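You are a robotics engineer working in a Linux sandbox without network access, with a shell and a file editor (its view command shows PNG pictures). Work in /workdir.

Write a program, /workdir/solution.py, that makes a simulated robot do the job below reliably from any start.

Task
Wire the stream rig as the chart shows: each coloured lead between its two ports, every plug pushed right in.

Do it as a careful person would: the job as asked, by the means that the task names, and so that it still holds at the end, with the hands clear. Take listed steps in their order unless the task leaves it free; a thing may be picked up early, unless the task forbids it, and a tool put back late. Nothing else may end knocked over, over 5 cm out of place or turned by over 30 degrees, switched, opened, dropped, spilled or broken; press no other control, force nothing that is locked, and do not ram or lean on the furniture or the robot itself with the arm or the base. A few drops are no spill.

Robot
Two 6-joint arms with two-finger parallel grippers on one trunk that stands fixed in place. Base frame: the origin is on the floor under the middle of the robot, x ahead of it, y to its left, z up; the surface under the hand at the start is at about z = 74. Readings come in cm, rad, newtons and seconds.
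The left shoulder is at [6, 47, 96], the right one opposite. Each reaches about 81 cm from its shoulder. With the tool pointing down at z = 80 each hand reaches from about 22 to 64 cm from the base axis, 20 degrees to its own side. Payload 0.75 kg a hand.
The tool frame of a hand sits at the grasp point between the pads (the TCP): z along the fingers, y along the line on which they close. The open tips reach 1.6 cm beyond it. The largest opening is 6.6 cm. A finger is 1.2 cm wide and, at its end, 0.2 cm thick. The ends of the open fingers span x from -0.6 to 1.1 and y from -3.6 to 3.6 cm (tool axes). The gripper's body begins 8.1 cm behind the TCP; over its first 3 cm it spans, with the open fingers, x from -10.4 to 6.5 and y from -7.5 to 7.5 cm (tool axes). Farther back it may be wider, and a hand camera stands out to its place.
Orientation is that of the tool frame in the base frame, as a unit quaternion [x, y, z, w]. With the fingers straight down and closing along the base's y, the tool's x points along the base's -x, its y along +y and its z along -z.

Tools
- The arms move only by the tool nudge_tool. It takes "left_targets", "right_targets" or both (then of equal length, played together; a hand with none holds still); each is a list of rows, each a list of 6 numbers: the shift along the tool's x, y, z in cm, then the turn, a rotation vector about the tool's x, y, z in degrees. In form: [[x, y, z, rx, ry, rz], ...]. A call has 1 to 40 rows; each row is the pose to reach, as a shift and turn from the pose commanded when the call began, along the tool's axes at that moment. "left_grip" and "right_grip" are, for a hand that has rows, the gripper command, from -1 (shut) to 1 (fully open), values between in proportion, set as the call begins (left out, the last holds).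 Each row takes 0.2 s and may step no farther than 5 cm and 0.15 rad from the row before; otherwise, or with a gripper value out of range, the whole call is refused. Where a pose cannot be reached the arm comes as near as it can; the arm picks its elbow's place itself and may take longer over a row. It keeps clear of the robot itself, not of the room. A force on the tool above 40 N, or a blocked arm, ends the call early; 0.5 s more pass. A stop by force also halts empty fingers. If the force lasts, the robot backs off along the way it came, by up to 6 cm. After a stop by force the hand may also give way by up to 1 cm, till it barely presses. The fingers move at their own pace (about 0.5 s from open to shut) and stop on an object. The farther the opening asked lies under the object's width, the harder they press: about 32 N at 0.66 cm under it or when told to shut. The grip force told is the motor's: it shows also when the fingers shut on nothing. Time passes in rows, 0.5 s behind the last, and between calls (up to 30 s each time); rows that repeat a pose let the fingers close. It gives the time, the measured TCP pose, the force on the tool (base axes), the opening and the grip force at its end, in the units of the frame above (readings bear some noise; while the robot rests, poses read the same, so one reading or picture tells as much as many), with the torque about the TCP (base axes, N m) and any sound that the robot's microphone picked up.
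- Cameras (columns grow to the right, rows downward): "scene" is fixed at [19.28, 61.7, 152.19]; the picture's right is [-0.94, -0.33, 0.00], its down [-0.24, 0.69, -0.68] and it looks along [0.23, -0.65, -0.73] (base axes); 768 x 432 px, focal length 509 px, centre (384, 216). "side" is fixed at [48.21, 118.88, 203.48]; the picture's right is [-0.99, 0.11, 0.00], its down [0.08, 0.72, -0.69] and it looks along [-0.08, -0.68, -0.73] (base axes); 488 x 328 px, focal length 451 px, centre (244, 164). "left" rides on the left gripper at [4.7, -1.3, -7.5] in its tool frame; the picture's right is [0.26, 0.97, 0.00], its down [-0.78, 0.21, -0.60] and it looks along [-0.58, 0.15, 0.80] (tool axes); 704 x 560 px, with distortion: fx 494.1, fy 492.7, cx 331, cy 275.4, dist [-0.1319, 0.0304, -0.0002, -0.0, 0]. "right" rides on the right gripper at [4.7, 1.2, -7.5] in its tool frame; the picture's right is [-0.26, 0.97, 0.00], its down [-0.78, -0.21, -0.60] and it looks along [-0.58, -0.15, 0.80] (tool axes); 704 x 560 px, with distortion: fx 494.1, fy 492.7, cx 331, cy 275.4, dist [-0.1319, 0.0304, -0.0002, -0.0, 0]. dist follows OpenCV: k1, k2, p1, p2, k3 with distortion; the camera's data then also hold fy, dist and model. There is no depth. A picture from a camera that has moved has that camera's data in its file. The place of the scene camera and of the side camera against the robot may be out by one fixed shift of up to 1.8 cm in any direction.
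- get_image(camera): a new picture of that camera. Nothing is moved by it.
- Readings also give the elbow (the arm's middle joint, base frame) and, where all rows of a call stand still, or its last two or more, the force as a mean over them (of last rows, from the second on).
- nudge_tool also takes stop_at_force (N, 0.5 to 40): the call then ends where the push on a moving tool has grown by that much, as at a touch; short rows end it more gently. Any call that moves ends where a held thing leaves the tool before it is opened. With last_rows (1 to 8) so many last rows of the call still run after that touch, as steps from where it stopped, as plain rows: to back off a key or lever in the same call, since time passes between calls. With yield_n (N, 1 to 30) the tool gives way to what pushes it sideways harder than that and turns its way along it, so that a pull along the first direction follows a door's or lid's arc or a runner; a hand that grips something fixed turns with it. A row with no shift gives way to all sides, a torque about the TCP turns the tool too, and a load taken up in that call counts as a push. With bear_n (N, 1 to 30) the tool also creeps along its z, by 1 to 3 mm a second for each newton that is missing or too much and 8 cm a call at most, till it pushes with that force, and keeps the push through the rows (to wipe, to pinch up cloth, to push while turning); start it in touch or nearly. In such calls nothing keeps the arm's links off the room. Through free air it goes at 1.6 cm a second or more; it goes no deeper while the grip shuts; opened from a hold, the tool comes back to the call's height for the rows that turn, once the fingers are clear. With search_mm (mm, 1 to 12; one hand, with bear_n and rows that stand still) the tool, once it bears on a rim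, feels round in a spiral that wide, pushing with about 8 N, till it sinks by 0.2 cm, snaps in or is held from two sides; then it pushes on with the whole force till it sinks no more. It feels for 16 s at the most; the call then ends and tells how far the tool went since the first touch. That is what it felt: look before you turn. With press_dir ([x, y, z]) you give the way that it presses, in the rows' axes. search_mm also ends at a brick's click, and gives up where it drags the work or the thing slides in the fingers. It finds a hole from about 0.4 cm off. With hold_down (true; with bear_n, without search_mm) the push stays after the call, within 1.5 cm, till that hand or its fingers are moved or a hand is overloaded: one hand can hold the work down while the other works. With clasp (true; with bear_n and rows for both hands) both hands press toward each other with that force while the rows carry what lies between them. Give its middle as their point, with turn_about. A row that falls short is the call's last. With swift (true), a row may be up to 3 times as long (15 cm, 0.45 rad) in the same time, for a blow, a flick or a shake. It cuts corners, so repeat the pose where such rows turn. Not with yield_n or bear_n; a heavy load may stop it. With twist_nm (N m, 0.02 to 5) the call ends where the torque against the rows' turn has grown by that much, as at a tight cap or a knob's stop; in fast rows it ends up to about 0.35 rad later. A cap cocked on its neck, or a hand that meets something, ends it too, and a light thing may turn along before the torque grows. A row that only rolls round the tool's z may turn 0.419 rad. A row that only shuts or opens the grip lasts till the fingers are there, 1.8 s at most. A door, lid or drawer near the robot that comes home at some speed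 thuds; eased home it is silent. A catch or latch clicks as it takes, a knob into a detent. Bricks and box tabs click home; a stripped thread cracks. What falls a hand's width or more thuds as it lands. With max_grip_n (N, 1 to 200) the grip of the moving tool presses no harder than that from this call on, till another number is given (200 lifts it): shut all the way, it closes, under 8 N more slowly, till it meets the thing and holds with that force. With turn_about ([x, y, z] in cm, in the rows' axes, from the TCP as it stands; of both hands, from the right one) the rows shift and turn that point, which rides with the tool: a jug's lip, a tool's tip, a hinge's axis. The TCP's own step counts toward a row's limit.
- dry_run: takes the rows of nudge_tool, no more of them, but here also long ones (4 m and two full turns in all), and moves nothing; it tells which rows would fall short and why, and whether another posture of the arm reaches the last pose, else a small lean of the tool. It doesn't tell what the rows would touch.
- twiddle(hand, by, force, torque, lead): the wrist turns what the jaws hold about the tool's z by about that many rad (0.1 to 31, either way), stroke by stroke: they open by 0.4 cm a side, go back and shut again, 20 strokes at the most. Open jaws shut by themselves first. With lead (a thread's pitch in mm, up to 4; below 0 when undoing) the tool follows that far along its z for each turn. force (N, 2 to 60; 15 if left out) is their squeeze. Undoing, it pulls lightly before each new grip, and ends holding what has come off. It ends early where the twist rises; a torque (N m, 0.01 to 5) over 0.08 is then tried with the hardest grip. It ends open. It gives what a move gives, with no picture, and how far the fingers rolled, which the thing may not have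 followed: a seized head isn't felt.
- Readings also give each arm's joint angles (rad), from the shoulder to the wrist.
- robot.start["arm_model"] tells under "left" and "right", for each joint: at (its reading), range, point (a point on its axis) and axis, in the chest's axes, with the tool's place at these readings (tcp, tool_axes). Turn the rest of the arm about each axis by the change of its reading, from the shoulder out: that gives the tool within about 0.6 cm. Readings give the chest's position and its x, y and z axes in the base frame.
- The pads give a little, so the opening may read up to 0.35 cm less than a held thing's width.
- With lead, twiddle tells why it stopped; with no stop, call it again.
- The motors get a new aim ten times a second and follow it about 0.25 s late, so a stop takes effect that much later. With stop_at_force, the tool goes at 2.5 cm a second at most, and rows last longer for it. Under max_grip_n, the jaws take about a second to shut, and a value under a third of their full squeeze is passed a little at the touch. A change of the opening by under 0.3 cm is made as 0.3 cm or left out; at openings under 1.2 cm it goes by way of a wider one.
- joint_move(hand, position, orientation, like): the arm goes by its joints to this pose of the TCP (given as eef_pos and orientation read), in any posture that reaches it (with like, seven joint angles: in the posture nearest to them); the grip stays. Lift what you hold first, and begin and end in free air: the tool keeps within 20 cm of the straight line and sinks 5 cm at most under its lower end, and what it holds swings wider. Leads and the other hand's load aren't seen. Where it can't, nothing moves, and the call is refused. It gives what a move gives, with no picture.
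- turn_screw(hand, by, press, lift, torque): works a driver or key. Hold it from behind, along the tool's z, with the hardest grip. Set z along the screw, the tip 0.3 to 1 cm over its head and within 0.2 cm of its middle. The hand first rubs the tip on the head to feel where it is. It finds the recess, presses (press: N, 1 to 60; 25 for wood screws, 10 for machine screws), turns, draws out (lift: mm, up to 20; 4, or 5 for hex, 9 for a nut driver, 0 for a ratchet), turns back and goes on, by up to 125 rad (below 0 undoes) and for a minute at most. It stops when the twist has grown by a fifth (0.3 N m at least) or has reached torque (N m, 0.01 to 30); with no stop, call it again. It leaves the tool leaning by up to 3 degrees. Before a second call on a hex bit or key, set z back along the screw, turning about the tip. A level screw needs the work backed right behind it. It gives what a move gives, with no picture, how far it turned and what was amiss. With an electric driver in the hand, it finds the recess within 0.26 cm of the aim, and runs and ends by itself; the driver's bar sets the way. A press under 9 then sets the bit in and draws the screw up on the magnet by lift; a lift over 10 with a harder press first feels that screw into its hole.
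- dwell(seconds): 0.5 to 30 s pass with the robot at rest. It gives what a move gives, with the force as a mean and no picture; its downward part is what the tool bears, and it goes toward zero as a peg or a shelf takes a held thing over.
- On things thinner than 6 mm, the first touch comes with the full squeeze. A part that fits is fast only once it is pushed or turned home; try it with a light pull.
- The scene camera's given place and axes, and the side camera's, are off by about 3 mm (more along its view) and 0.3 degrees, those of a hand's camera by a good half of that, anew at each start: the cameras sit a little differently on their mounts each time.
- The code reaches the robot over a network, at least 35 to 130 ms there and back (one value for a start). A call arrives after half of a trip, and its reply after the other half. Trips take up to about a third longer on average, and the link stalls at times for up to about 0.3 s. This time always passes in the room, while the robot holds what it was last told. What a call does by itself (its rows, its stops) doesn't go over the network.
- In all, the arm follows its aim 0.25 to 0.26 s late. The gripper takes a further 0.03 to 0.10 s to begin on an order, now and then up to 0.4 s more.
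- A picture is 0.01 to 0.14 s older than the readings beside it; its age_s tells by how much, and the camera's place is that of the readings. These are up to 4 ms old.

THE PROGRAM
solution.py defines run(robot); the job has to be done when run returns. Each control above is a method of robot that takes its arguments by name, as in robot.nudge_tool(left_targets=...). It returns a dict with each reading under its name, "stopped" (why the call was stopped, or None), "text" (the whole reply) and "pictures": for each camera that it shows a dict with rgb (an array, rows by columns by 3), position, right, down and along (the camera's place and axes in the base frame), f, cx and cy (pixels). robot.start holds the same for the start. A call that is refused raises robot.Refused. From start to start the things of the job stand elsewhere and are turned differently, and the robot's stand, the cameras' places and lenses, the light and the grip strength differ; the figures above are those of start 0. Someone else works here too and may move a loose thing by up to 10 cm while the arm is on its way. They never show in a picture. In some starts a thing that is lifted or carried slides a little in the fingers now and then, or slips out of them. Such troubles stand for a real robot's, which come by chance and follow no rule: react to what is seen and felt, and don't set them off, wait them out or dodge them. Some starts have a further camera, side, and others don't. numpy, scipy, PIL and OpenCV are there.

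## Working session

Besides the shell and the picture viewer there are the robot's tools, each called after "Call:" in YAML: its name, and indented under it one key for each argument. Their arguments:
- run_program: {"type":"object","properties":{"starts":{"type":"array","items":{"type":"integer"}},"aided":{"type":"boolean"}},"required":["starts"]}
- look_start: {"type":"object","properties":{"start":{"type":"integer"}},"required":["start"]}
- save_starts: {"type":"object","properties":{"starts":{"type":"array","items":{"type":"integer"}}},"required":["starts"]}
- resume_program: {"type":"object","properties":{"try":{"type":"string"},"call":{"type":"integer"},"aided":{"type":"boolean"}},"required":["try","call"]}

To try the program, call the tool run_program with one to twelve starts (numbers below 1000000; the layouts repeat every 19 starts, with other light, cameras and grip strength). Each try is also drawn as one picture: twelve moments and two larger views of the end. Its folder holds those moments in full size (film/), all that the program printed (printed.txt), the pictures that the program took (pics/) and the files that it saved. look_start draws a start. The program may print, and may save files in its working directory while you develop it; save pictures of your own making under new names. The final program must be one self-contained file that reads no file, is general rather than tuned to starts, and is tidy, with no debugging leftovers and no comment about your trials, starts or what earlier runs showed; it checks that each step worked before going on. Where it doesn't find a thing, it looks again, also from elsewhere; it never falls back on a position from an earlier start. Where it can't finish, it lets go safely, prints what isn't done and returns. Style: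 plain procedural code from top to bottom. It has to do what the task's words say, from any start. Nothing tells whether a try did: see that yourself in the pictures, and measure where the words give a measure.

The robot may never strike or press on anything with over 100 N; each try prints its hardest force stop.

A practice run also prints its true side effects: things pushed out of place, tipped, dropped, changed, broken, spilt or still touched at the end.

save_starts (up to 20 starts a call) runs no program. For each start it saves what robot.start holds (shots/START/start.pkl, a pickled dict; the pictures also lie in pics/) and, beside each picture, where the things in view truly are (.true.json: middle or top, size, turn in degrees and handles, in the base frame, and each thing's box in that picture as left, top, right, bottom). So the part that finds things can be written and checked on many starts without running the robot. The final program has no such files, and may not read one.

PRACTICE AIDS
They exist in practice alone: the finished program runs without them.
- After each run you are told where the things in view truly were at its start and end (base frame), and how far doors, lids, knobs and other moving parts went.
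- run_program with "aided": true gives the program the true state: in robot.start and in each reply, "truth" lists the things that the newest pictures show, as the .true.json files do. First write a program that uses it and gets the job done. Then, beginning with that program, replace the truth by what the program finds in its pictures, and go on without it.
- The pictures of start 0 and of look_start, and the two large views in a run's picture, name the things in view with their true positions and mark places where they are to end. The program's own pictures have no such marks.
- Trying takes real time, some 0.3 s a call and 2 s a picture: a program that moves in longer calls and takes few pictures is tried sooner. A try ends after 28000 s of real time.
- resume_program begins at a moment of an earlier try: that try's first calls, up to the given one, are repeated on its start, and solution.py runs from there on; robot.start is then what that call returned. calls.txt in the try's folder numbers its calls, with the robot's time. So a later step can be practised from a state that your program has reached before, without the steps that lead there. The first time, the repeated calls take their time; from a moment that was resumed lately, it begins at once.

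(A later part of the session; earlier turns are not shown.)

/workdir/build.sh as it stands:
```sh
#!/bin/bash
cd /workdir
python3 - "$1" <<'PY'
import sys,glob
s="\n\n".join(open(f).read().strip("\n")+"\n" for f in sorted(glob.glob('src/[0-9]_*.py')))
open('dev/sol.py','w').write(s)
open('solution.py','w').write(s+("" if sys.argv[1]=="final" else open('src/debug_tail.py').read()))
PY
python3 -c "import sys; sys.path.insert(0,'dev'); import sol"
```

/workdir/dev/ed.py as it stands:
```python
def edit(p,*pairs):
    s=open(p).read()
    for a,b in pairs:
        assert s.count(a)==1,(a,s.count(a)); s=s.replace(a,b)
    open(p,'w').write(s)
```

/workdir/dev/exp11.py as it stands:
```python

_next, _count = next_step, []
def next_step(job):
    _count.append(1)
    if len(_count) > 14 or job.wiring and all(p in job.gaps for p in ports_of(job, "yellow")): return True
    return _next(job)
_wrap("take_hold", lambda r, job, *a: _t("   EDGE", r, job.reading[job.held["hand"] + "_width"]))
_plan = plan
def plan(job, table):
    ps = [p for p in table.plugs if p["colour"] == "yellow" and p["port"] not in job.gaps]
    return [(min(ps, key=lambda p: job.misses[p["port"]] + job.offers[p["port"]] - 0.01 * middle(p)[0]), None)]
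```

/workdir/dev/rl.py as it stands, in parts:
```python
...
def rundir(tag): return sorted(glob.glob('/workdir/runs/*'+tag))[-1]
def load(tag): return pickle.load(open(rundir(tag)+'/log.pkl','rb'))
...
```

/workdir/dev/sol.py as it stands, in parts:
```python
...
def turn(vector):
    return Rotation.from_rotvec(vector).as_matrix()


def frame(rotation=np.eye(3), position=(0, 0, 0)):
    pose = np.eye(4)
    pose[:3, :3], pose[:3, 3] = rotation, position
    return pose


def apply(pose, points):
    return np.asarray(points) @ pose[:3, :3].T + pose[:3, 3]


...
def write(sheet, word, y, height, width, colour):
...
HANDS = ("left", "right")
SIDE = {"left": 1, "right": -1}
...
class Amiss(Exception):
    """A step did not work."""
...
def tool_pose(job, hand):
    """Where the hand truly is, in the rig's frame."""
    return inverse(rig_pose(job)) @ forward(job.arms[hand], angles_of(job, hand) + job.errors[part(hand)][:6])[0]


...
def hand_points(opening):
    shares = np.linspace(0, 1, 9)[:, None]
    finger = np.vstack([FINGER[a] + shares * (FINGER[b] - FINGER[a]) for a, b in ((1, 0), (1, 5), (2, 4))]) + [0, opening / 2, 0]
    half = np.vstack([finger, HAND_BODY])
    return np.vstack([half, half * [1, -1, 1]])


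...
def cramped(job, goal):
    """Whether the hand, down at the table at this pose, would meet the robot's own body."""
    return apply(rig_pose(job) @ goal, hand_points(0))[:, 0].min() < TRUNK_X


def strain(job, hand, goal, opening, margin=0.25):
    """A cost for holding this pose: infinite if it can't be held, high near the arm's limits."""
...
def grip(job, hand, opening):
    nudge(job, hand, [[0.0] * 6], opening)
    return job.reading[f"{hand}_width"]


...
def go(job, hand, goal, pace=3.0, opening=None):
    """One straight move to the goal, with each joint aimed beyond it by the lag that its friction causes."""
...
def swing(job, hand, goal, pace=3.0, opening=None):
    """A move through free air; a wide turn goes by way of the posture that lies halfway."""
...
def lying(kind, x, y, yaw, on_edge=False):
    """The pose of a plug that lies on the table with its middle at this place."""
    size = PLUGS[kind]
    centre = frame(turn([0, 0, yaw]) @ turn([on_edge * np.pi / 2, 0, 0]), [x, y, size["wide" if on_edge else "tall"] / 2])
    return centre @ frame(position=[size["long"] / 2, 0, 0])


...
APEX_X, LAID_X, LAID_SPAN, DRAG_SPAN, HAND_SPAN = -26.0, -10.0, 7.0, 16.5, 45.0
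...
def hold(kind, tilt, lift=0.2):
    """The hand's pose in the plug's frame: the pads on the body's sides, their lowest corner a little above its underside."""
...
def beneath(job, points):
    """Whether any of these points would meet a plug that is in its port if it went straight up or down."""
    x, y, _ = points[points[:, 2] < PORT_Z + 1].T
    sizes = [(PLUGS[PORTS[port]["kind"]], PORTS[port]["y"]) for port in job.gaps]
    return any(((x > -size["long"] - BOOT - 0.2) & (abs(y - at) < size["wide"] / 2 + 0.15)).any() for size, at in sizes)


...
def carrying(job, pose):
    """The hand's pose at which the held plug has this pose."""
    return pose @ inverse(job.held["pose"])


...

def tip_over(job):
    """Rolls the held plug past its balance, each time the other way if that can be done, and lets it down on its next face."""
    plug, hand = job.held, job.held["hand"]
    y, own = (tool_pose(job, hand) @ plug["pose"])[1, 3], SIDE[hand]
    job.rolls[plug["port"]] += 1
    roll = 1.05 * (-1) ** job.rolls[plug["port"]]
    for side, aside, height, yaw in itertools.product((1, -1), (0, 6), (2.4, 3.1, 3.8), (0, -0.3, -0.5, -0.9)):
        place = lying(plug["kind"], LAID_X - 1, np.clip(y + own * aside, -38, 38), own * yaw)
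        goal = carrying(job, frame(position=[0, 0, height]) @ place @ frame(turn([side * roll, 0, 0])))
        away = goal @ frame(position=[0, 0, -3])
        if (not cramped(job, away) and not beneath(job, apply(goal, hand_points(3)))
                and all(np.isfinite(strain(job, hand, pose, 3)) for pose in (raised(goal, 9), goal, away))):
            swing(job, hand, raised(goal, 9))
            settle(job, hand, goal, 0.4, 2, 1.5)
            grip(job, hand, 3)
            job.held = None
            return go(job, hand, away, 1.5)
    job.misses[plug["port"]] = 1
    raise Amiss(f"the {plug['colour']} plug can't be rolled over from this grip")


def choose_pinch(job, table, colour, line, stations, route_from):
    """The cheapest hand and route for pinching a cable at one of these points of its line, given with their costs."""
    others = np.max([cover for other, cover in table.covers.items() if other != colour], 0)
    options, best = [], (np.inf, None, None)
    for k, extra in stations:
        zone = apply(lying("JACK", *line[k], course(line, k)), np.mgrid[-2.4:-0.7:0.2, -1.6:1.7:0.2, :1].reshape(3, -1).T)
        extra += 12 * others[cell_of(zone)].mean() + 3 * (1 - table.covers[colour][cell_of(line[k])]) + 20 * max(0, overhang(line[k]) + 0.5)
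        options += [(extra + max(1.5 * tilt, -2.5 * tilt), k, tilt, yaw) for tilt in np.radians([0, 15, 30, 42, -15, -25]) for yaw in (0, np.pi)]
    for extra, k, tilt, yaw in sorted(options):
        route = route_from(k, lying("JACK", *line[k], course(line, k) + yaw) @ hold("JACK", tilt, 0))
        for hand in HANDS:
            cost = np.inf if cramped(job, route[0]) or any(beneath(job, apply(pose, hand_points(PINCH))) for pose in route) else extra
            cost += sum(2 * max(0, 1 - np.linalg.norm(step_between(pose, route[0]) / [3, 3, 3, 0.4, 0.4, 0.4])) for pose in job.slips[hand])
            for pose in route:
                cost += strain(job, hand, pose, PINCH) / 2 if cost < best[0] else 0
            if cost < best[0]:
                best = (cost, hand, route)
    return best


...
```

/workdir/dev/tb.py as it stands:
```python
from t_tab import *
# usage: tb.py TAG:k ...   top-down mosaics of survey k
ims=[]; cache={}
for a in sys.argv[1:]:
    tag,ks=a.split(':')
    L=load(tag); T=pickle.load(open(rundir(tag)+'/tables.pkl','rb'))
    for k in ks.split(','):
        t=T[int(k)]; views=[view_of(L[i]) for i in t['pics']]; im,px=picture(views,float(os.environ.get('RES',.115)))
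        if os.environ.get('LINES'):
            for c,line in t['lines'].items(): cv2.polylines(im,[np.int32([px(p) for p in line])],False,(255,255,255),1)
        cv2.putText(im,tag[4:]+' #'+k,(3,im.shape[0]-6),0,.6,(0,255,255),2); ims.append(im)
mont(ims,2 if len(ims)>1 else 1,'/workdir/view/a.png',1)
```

```bash
cd /workdir/dev; grep "==\|EDGE\|AMISS\|again\|tip_over\|plan\|take \|drag\|stopped" ../runs/038_start67/trace.txt | cut -c1-150 | head -70; RES=.14 python3 tb.py 038_start67:0,1,2,3,4,5,6,7
```

```text
   plan #0 | un B<R G<P O<G
== 664s Yr(-8.3,1.4,11;0.97)
   pic 12 r move_plug/find_again/look marks 16 True [0.06 0.03 0.02]
   again Yr(-7.7,1.6,9;0.70) z 0.81 [9. 1. 9.]
   take right 45 [0.7 0.7] 0.2
   EDGE True 1.3
!! AMISS the yellow plug can't be rolled over from this grip
   plan #1 | un B<R G<P O<G
== 689s Yl(-13.4,3.5,59;0.97)
   pic 15 r move_plug/find_again/look marks 48 True [ 0.06 -0.02  0.05]
   again Yl(-13.2,3.8,59;0.85) z 0.78 [59. -0.  3.]
   take right 20 [0.7 0.7] 0.2
   EDGE True 1.3
      705.5 r tip_over/swing/go [-11.84   5.42   9.46] [ 51. -60.  21.] F [ -4. -11.   2.] w 1.3   | tip [-9.35 -3.15  4.82] [ 51.7  -0.6 -59.7]
      706.9 r tip_over/settle/go [-11.74   5.44   4.74] [ 52. -61.  21.] F [ -4. -10.   4.] w 1.3   | tip [-9.26 -3.12  0.1 ] [ 52.   -0.3 -60.6]
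      707.6 r tip_over/settle/go [-11.86   5.24   4.52] [ 51. -60.  20.] F [ -3. -12.   5.] w 1.3   | tip [-9.36 -3.36 -0.13] [ 51.1  -0.1 -60.4]
      708.4 r move_plug/tip_over/grip [-11.99   5.26   4.42] [ 51. -60.  20.] F [-1. -5.  2.] w 2.99   | tip [-9.49 -3.35 -0.24] [ 51.    0.  -60.1]
      709.6 r move_plug/tip_over/go [-14.72   6.03   5.26] [ 53. -61.  19.] F [ 4. 14. -7.] w 2.99  
   plan #2 | un B<R G<P O<G
== 716s Yl(-5.3,5.0,70;0.97)
   pic 18 r move_plug/find_again/look marks 36 True [ 0.04 -0.03 -0.01]
   again Yl(-5.3,4.9,71E;0.87) z 0.8 [71. -0. 93.]
   take right 25 [0.7 0.7] 0.2
   EDGE True 1.3
      733.9 r tip_over/swing/go [-10.35   4.62   9.28] [17. 60. 26.] F [ 6.  6. -4.] w 1.3   | tip [-7.94 -3.55  4.65] [16.5 -0.5 60.2]
      735.2 r tip_over/settle/go [-11.48   5.22   5.4 ] [17. 61. 25.] F [-4. -5.  4.] w 1.3   | tip [-9.09 -2.92  0.76] [17.   0.  60.9]
      736.0 r tip_over/settle/go [-10.97   4.69   5.13] [17. 60. 25.] F [-4. -4.  4.] w 1.3   | tip [-8.59 -3.46  0.47] [17.1 -0.  60.3]
      736.9 r move_plug/tip_over/grip [-10.97   4.71   5.12] [17. 60. 25.] F [-4. -5.  3.] w 2.99   | tip [-8.58 -3.43  0.46] [17.2 -0.  60.2]
      738.1 r move_plug/tip_over/go [-11.34   2.19   6.31] [17. 60. 25.] F [ 6.  5. -6.] w 2.99  
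   plan #3 | un B<R G<P O<G
== 743s Yl(-10.5,7.3,31;0.97)
   pic 21 l move_plug/find_again/look marks 50 True [0.01 0.07 0.04]
   again Yl(-10.2,7.6,30;0.85) z 0.7 [30. -2.  5.]
   take left 20 [0.7 0.7] 0.2
   EDGE True 1.3
      760.1 l tip_over/swing/go [-12.72   8.65  13.16] [ -2. -28. -19.] F [-7.  5. -0.] w 1.3   | tip [-11.27  -2.67   6.76] [-22.7  33.4 -34.8]
      762.2 l tip_over/swing/go [-10.92   9.08   9.44] [-17. -60.  20.] F [-0. -1.  1.] w 1.3   | tip [-8.51 -2.71  4.82] [-17.1  -0.2 -60.2]
      763.9 l tip_over/settle/go [-11.62   9.5    3.26] [-15. -60.  18.] F [-5.  2.  4.] w 1.3   | tip [-9.23 -2.29 -1.42] [-17.4   1.2 -60.4]
      764.9 l tip_over/settle/go [-11.1    9.48   4.21] [-16. -60.  19.] F [ 2. -1. -5.] w 1.3   | tip [-8.7  -2.31 -0.44] [-17.3   0.5 -59.9]
      765.8 l move_plug/tip_over/grip [-11.08   9.52   4.2 ] [-16. -60.  19.] F [-2.  1. -4.] w 2.99   | tip [-8.69 -2.27 -0.46] [-17.3   0.6 -59.9]
      767.0 l move_plug/tip_over/go [-11.3   12.1    5.69] [-17. -60.  20.] F [ 4. -3. -6.] w 2.99  
   plan #4 | un B<R G<P O<G
== 772s Yl(-24.6,13.5,172;0.97)
   drag
   plan #5 | un B<R G<P O<G
== 806s Yl(-15.1,18.0,104;0.98)
   pic 26 l move_plug/find_again/look marks 0 False [0. 0. 0.]
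   again Yl(-15.1,17.9,104E;0.81) z 0.76 [104.  -0.  90.]
   take left 15 [0.7 0.7] 0.6
   EDGE True 1.3
      821.8 l tip_over/swing/go [-15.3   17.44  12.29] [45. 19. 33.] F [ 1. -2.  1.] w 1.3   | tip [-13.14   9.91   7.6 ] [ 38.8 -17.   19.9]
      824.4 l tip_over/swing/go [-11.9   18.09   9.  ] [-17.  60.  15.] F [ 0. -2.  2.] w 1.3   | tip [-8.7   8.62  4.13] [-16.9  -0.1  60.1]
      825.5 l tip_over/settle/go [-11.91  18.25   4.45] [-19.  60.  14.] F [-3.  6.  3.] w 1.3   | tip [-8.72  8.75 -0.46] [-17.7   0.6  60.3]
      826.5 l move_plug/tip_over/grip [-11.79  18.17   4.45] [-18.  60.  15.] F [-1.  2.  2.] w 2.99   | tip [-8.59  8.66 -0.43] [-17.9   0.1  60.4]
      827.6 l move_plug/tip_over/go [-13.46  15.98   6.08] [-18.  60.  15.] F [-3.  8.  3.] w 2.99  
   plan #6 | un B<R B<Y G<P O<G
== 833s Yl(-24.2,23.5,167;0.98)
   drag
   plan #7 | un B<R B<Y G<P O<G Y<R
== 870s Yr(-7.6,19.4,-12;0.98)
   pic 31 l move_plug/find_again/look marks 43 True [0.11 0.01 0.04]
   again Yr(-7.3,19.4,-14;0.93) z 0.66 [-14.  -1.  -0.]
   take left 15 [0.7  0.45] 0.6
   EDGE True 1.3
      884.9 l tip_over/swing/go [-11.79  17.94   9.01] [-16.  60.  16.] F [-4.  7.  1.] w 1.3   | tip [-8.76 14.42  4.2 ] [-17.3  -0.5  59.9]
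      886.3 l tip_over/settle/go [-11.52  18.4    4.69] [-17.  60.  15.] F [-4.  5.  2.] w 1.3   | tip [-8.49 14.9  -0.14] [-17.1  -0.1  60.4]
      887.2 l move_plug/tip_over/grip [-11.51  18.41   4.64] [-17.  60.  15.] F [-4.  6.  3.] w 2.99   | tip [-8.48 14.91 -0.19] [-17.1  -0.1  60.4]
      888.4 l move_plug/tip_over/go [-13.21  16.06   6.02] [-18.  60.  15.] F [-4.  7.  2.] w 2.99  
   plan #8 | un B<R B<Y G<P O<G
== 894s Yr(-9.2,20.2,-24;0.98)
```

View /workdir/view/a.png

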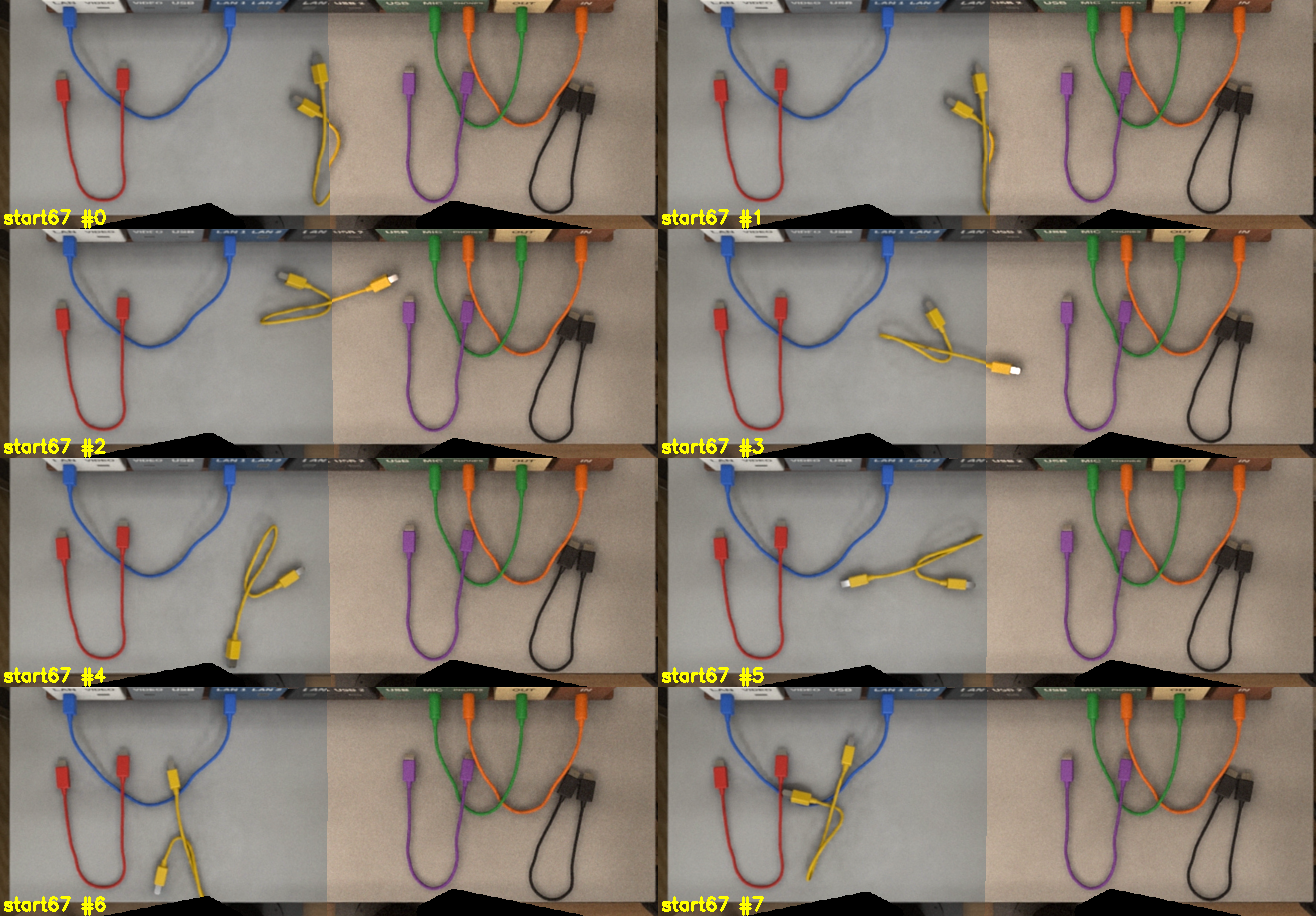

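```bash
cd /workdir && PYTHONPATH=dev python3 - <<'E'
s=open('src/6_job.py').read()
a=s.index('def tip_over(job):'); b=s.index('def choose_pinch(')
s=s[:a]+'''def tip_over(job):
    """Lays a lead flat that stood on edge: lifts the held plug till the cable hangs open, then swings it down sideways, rolling it."""
    plug, hand = job.held, job.held["hand"]
    own = SIDE[hand]
    y = own * np.clip(own * (tool_pose(job, hand) @ plug["pose"])[1, 3], -4, 24)
    for height, yaw in itertools.product((2.4, 3.1, 3.8), (0, -0.3, -0.5)):
        route = [carrying(job, frame(position=[0, own * aside, z]) @ lying(plug["kind"], LAID_X - 1, y, own * yaw) @ frame(turn([-own * roll, 0, 0])))
                 for aside, z, roll in ((0, 28, 0), (0, 22, 0.2), (9, 14, 0.8), (12, 8, 1.05), (12, height, 1.05))]
        away = route[-1] @ frame(position=[0, 0, -3])
        if (not cramped(job, away) and not beneath(job, apply(route[-1], hand_points(3)))
                and all(np.isfinite(strain(job, hand, pose, 3)) for pose in (*route, away))):
            for pose in route:
                swing(job, hand, pose, 2.0)
            grip(job, hand, 3)
            job.held = None
            return go(job, hand, away, 1.5)
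    job.misses[plug["port"]] = 1
    raise Amiss(f"the {plug['colour']} plug can't be rolled over from this grip")


'''+s[b:]
open('src/6_job.py','w').write(s)
E
./build.sh dbg; cd dev; cat > t_tip.py <<'E'
from t_tab import *
import sol
for tag in ('036_start67','036_start72'):
    T=pickle.load(open(rundir(tag)+'/tables.pkl','rb'))[-1]
    job=SimpleNamespace(arms=T['arms'],errors=T['errors'],gaps={k:0 for k in range(14)})
    print(tag)
    for hand in HANDS:
      own=SIDE[hand]
      for tilt in (0,10,15,25,35):
        row=[]
        for y in (-4,3,10,17,24):
            res='-'
            for height, yaw in itertools.product((2.4, 3.1, 3.8), (0, -0.3, -0.5)):
                route=[frame(position=[0, own * aside, z]) @ lying('LAN', -11, own*y, own * yaw) @ frame(turn([-own * roll, 0, 0]))@hold('LAN',np.radians(tilt)) for aside, z, roll in ((0, 28, 0), (0, 22, 0.2), (9, 14, 0.8), (12, 8, 1.05), (12, height, 1.05))]
                away=route[-1]@frame(position=[0,0,-3])
                ok=[not cramped(job,away), not beneath(job,apply(route[-1],hand_points(3)))]+[np.isfinite(strain(job,hand,p,3)) for p in (*route,away)]
                if all(ok): res=f"{height},{yaw}"; break
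                if height==3.8 and yaw==0: res=''.join('01'[int(o)] for o in ok)
            row.append(res)
        print(f"{hand[0]}{tilt:2d}",'|'.join(f'{r:9s}' for r in row))
E
python3 t_tip.py
```

```text
036_start67
l 0 11001111 |11011111 |11011111 |2.4,0    |2.4,0    
l10 11001111 |11011111 |3.1,0    |3.1,0    |3.1,0    
l15 11001101 |11011111 |3.1,0    |3.1,0    |3.1,0    
l25 11000000 |3.8,-0.3 |3.8,-0.3 |3.8,0    |3.8,0    
l35 11010000 |11110000 |11110000 |11110000 |11111101 
r 0 11001111 |11011111 |2.4,0    |2.4,0    |2.4,0    
r10 11011111 |3.1,0    |3.1,0    |3.1,0    |3.1,0    
r15 11011111 |3.1,0    |3.1,0    |3.1,0    |3.1,0    
r25 3.8,-0.3 |3.8,-0.3 |3.8,0    |3.8,0    |3.8,0    
r35 11110000 |11110000 |11110000 |11111101 |11111101 
036_start72
l 0 11001111 |11001111 |11011111 |2.4,0    |2.4,0    
l10 11001100 |11011111 |3.8,-0.3 |3.1,0    |3.1,0    
l15 11001000 |11011000 |3.1,-0.3 |3.1,0    |3.1,0    
l25 11000000 |3.8,-0.5 |3.8,-0.3 |3.8,-0.3 |3.8,0    
l35 11000000 |11010000 |11110000 |11110000 |11110000 
r 0 11011111 |2.4,0    |2.4,0    |2.4,0    |2.4,0    
r10 3.1,0    |3.1,0    |3.1,0    |3.1,0    |3.1,0    
r15 3.1,-0.3 |3.1,0    |3.1,0    |3.1,0    |3.1,0    
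r25 3.8,-0.3 |3.8,-0.3 |3.8,0    |3.8,0    |3.8,0    
r35 11110000 |11110000 |11110000 |11111101 |11111101 
```

```bash
cd /workdir && PYTHONPATH=dev python3 - <<'E'
from ed import edit
edit('src/6_job.py',
('''    y = own * np.clip(own * (tool_pose(job, hand) @ plug["pose"])[1, 3], -4, 24)
    for height, yaw in itertools.product((2.4, 3.1, 3.8), (0, -0.3, -0.5)):
''','''    out = own * (tool_pose(job, hand) @ plug["pose"])[1, 3]
    for more, height, yaw in itertools.product((0, 5, 10, 15), (2.4, 3.1, 3.8), (0, -0.3, -0.5)):
        y = own * min(out + more, 24)
'''))
edit('dev/exp11.py',('> 14','> 9'))
E
./build.sh dbg && cat dev/exp11.py >> solution.py
```

```text
(no output)
```

Call:
resume_program:
  try: "036_start67"
  call: 436

```text
start 67: the program ran to its end; ended at 899 s after 160 calls; force stops 0; side effects: none; picture: runs/039_start67/film.png
truly, at the start (base frame, cm): blue lead middle [32.1, 33.0, 74.3]; blue plug middle [42.6, 30.6, 74.7], turned -117.0 degrees; blue plug middle [40.2, 26.0, 74.7], turned -117.0 degrees; red lead middle [31.1, 19.9, 74.3]; red plug middle [41.4, 18.3, 74.5], turned -113.0 degrees; red plug middle [39.3, 13.6, 74.5], turned -113.0 degrees; black lead middle [31.2, 4.7, 74.4]; black plug middle [40.9, 8.0, 74.7], turned -86.0 degrees; black plug middle [41.2, 2.8, 74.6], turned -86.0 degrees; purple lead middle [41.2, 7.8, 74.3]; purple plug middle [51.5, 7.3, 74.5], turned -107.0 degrees; purple plug middle [50.0, 2.3, 74.5], turned -107.0 degrees; yellow lead middle [40.3, -11.4, 74.3]; yellow plug middle [48.2, -4.7, 74.7], turned -64.0 degrees; yellow plug middle [50.5, -9.3, 74.7], turned -64.0 degrees; orange lead middle [36.5, -26.5, 74.3]
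truly, at the end (base frame, cm): blue lead middle [43.9, 22.0, 76.0]; blue plug middle [52.6, 32.2, 78.0], turned -90.0 degrees; blue plug middle [52.6, 11.4, 78.0], turned -90.0 degrees; red lead middle [33.9, 29.2, 74.5]; red plug middle [43.1, 34.2, 74.5], turned -85.0 degrees; red plug middle [44.6, 25.8, 74.7], turned -91.0 degrees; black lead middle [32.0, -36.6, 74.3]; black plug middle [42.3, -36.5, 74.6], turned -106.0 degrees; black plug middle [41.0, -39.9, 74.6], turned -91.0 degrees; purple lead middle [37.4, -21.3, 74.4]; purple plug middle [45.0, -13.4, 74.5], turned -64.0 degrees; purple plug middle [49.0, -24.6, 74.5], turned -94.0 degrees; yellow lead middle [37.9, -27.2, 75.7]; yellow plug middle [43.9, -32.6, 74.9], turned 77.0 degrees; yellow plug middle [36.4, -37.3, 74.9], turned -22.0 degrees; orange lead middle [43.4, -30.0, 76.2]
Every plug was seen to be home in its port.
real 314s cpu 57s pics 41 rss 338
```

```bash
cd /workdir/dev; grep "==\|EDGE\|AMISS\|tip_over\|drag\|stopped\|shove " ../runs/039_start67/trace.txt | cut -c1-110 | head -50; N=$(grep -c "plan #" ../runs/039_start67/trace.txt); RES=.14 python3 tb.py 039_start67:$(seq -s, 1 $((N>7?6:N-1)))
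```

```text
== 664s Yr(-8.3,1.4,11;0.97)
   EDGE True 1.3
!! AMISS the yellow plug can't be rolled over from this grip
== 690s Yl(-13.2,3.5,58;0.93)
   EDGE True 1.3
      707.2 r tip_over/swing/go [-11.31  -0.45  31.08] [17.  1. 21.] F [-3. -5. -4.] w 1.3   | tip [-8.78 -9.6
      708.5 r tip_over/swing/go [-10.91  -0.34  22.99] [17. 11. 19.] F [ 8. 10.  0.] w 1.3   | tip [-8.46 -9.3
      710.5 r tip_over/swing/go [-10.63  -9.79  16.56] [19. 46. 22.] F [3. 2. 1.] w 1.3   | tip [ -8.34 -18.17
      712.1 r tip_over/swing/go [-11.22 -13.     8.49] [15. 60. 17.] F [2. 1. 2.] w 1.3   | tip [ -9.02 -21.23
      713.2 r tip_over/swing/go [-10.96 -12.93   4.41] [18. 60. 20.] F [-4. -1.  4.] w 1.3   | tip [ -8.75 -21
      714.2 r move_plug/tip_over/grip [-10.89 -12.92   4.44] [18. 60. 21.] F [-4. -2.  4.] w 2.99   | tip [ -8
      715.3 r move_plug/tip_over/go [-11.11 -15.69   5.86] [17. 61. 20.] F [ 4.  2. -6.] w 2.99  
== 720s Yl(-12.5,-9.5,25;0.98)
   EDGE True 1.3
      736.0 r tip_over/swing/go [-11.09  -8.97  31.03] [-0.  1. 17.] F [-6. -6. -4.] w 1.3   | tip [ -8.67 -18
      737.4 r tip_over/swing/go [-10.79  -9.15  22.8 ] [-0. 10. 15.] F [ 7.  7. -0.] w 1.3   | tip [ -8.41 -18
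      739.5 r tip_over/swing/go [-10.66 -18.43  16.62] [ 2. 47. 18.] F [1. 1. 3.] w 1.3   | tip [ -8.23 -27.53
      741.0 r tip_over/swing/go [-11.43 -21.64   8.52] [-3. 60. 13.] F [2. 0. 3.] w 1.3   | tip [ -9.04 -30.58
      742.2 r tip_over/swing/go [-11.04 -21.62   4.41] [ 0. 60. 16.] F [-2. -1.  4.] w 1.3   | tip [ -8.65 -30
      743.2 r move_plug/tip_over/grip [-10.98 -21.63   4.38] [ 0. 60. 16.] F [-2. -0.  2.] w 2.99   | tip [ -8
      744.3 r move_plug/tip_over/go [-11.69 -24.3    5.88] [-0. 60. 16.] F [ 4.  0. -7.] w 2.99  
== 750s Yl(-11.8,-19.6,1;0.98)
!! AMISS the yellow plug is not where it was seen
== 763s Yl(-11.8,-19.6,1;0.73)
!! AMISS the yellow plug is not where it was seen
== 807s Yl(-17.9,-22.4,-89;0.62)
   drag
== 842s Yl(-9.5,-19.5,-13;0.98)
   EDGE True 1.3
      857.7 r tip_over/swing/go [-11.28 -20.03  30.55] [-0.  0. 20.] F [ 1.  1. -4.] w 1.3   | tip [ -8.47 -30
      859.1 r tip_over/swing/go [-11.52 -20.19  24.6 ] [ 0. 11. 20.] F [6. 4. 1.] w 1.3   | tip [ -8.72 -29.84
      861.3 r tip_over/swing/go [-11.26 -30.06  15.76] [-0. 46. 20.] F [1. 1. 2.] w 1.3   | tip [ -8.45 -38.81
      862.6 r tip_over/swing/go [-11.84 -32.91   9.54] [-2. 61. 18.] F [-4.  1.  3.] w 1.3   | tip [ -9.05 -41
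      863.8 r tip_over/swing/go [-10.82 -33.64   4.82] [ 1. 60. 22.] F [-4.  1.  3.] w 1.3   | tip [ -8.   -42
      864.7 r move_plug/tip_over/grip [-10.7  -33.63   4.76] [ 2. 60. 22.] F [-3.  1.  3.] w 2.99   | tip [ -7
      865.9 r move_plug/tip_over/go [-12.38 -35.9    6.27] [ 0. 60. 20.] F [ 4. -0. -6.] w 2.99  
== 871s Yl(-10.1,-29.5,-11;0.98)
   EDGE True 1.3
!! AMISS the yellow plug can't be rolled over from this grip
```

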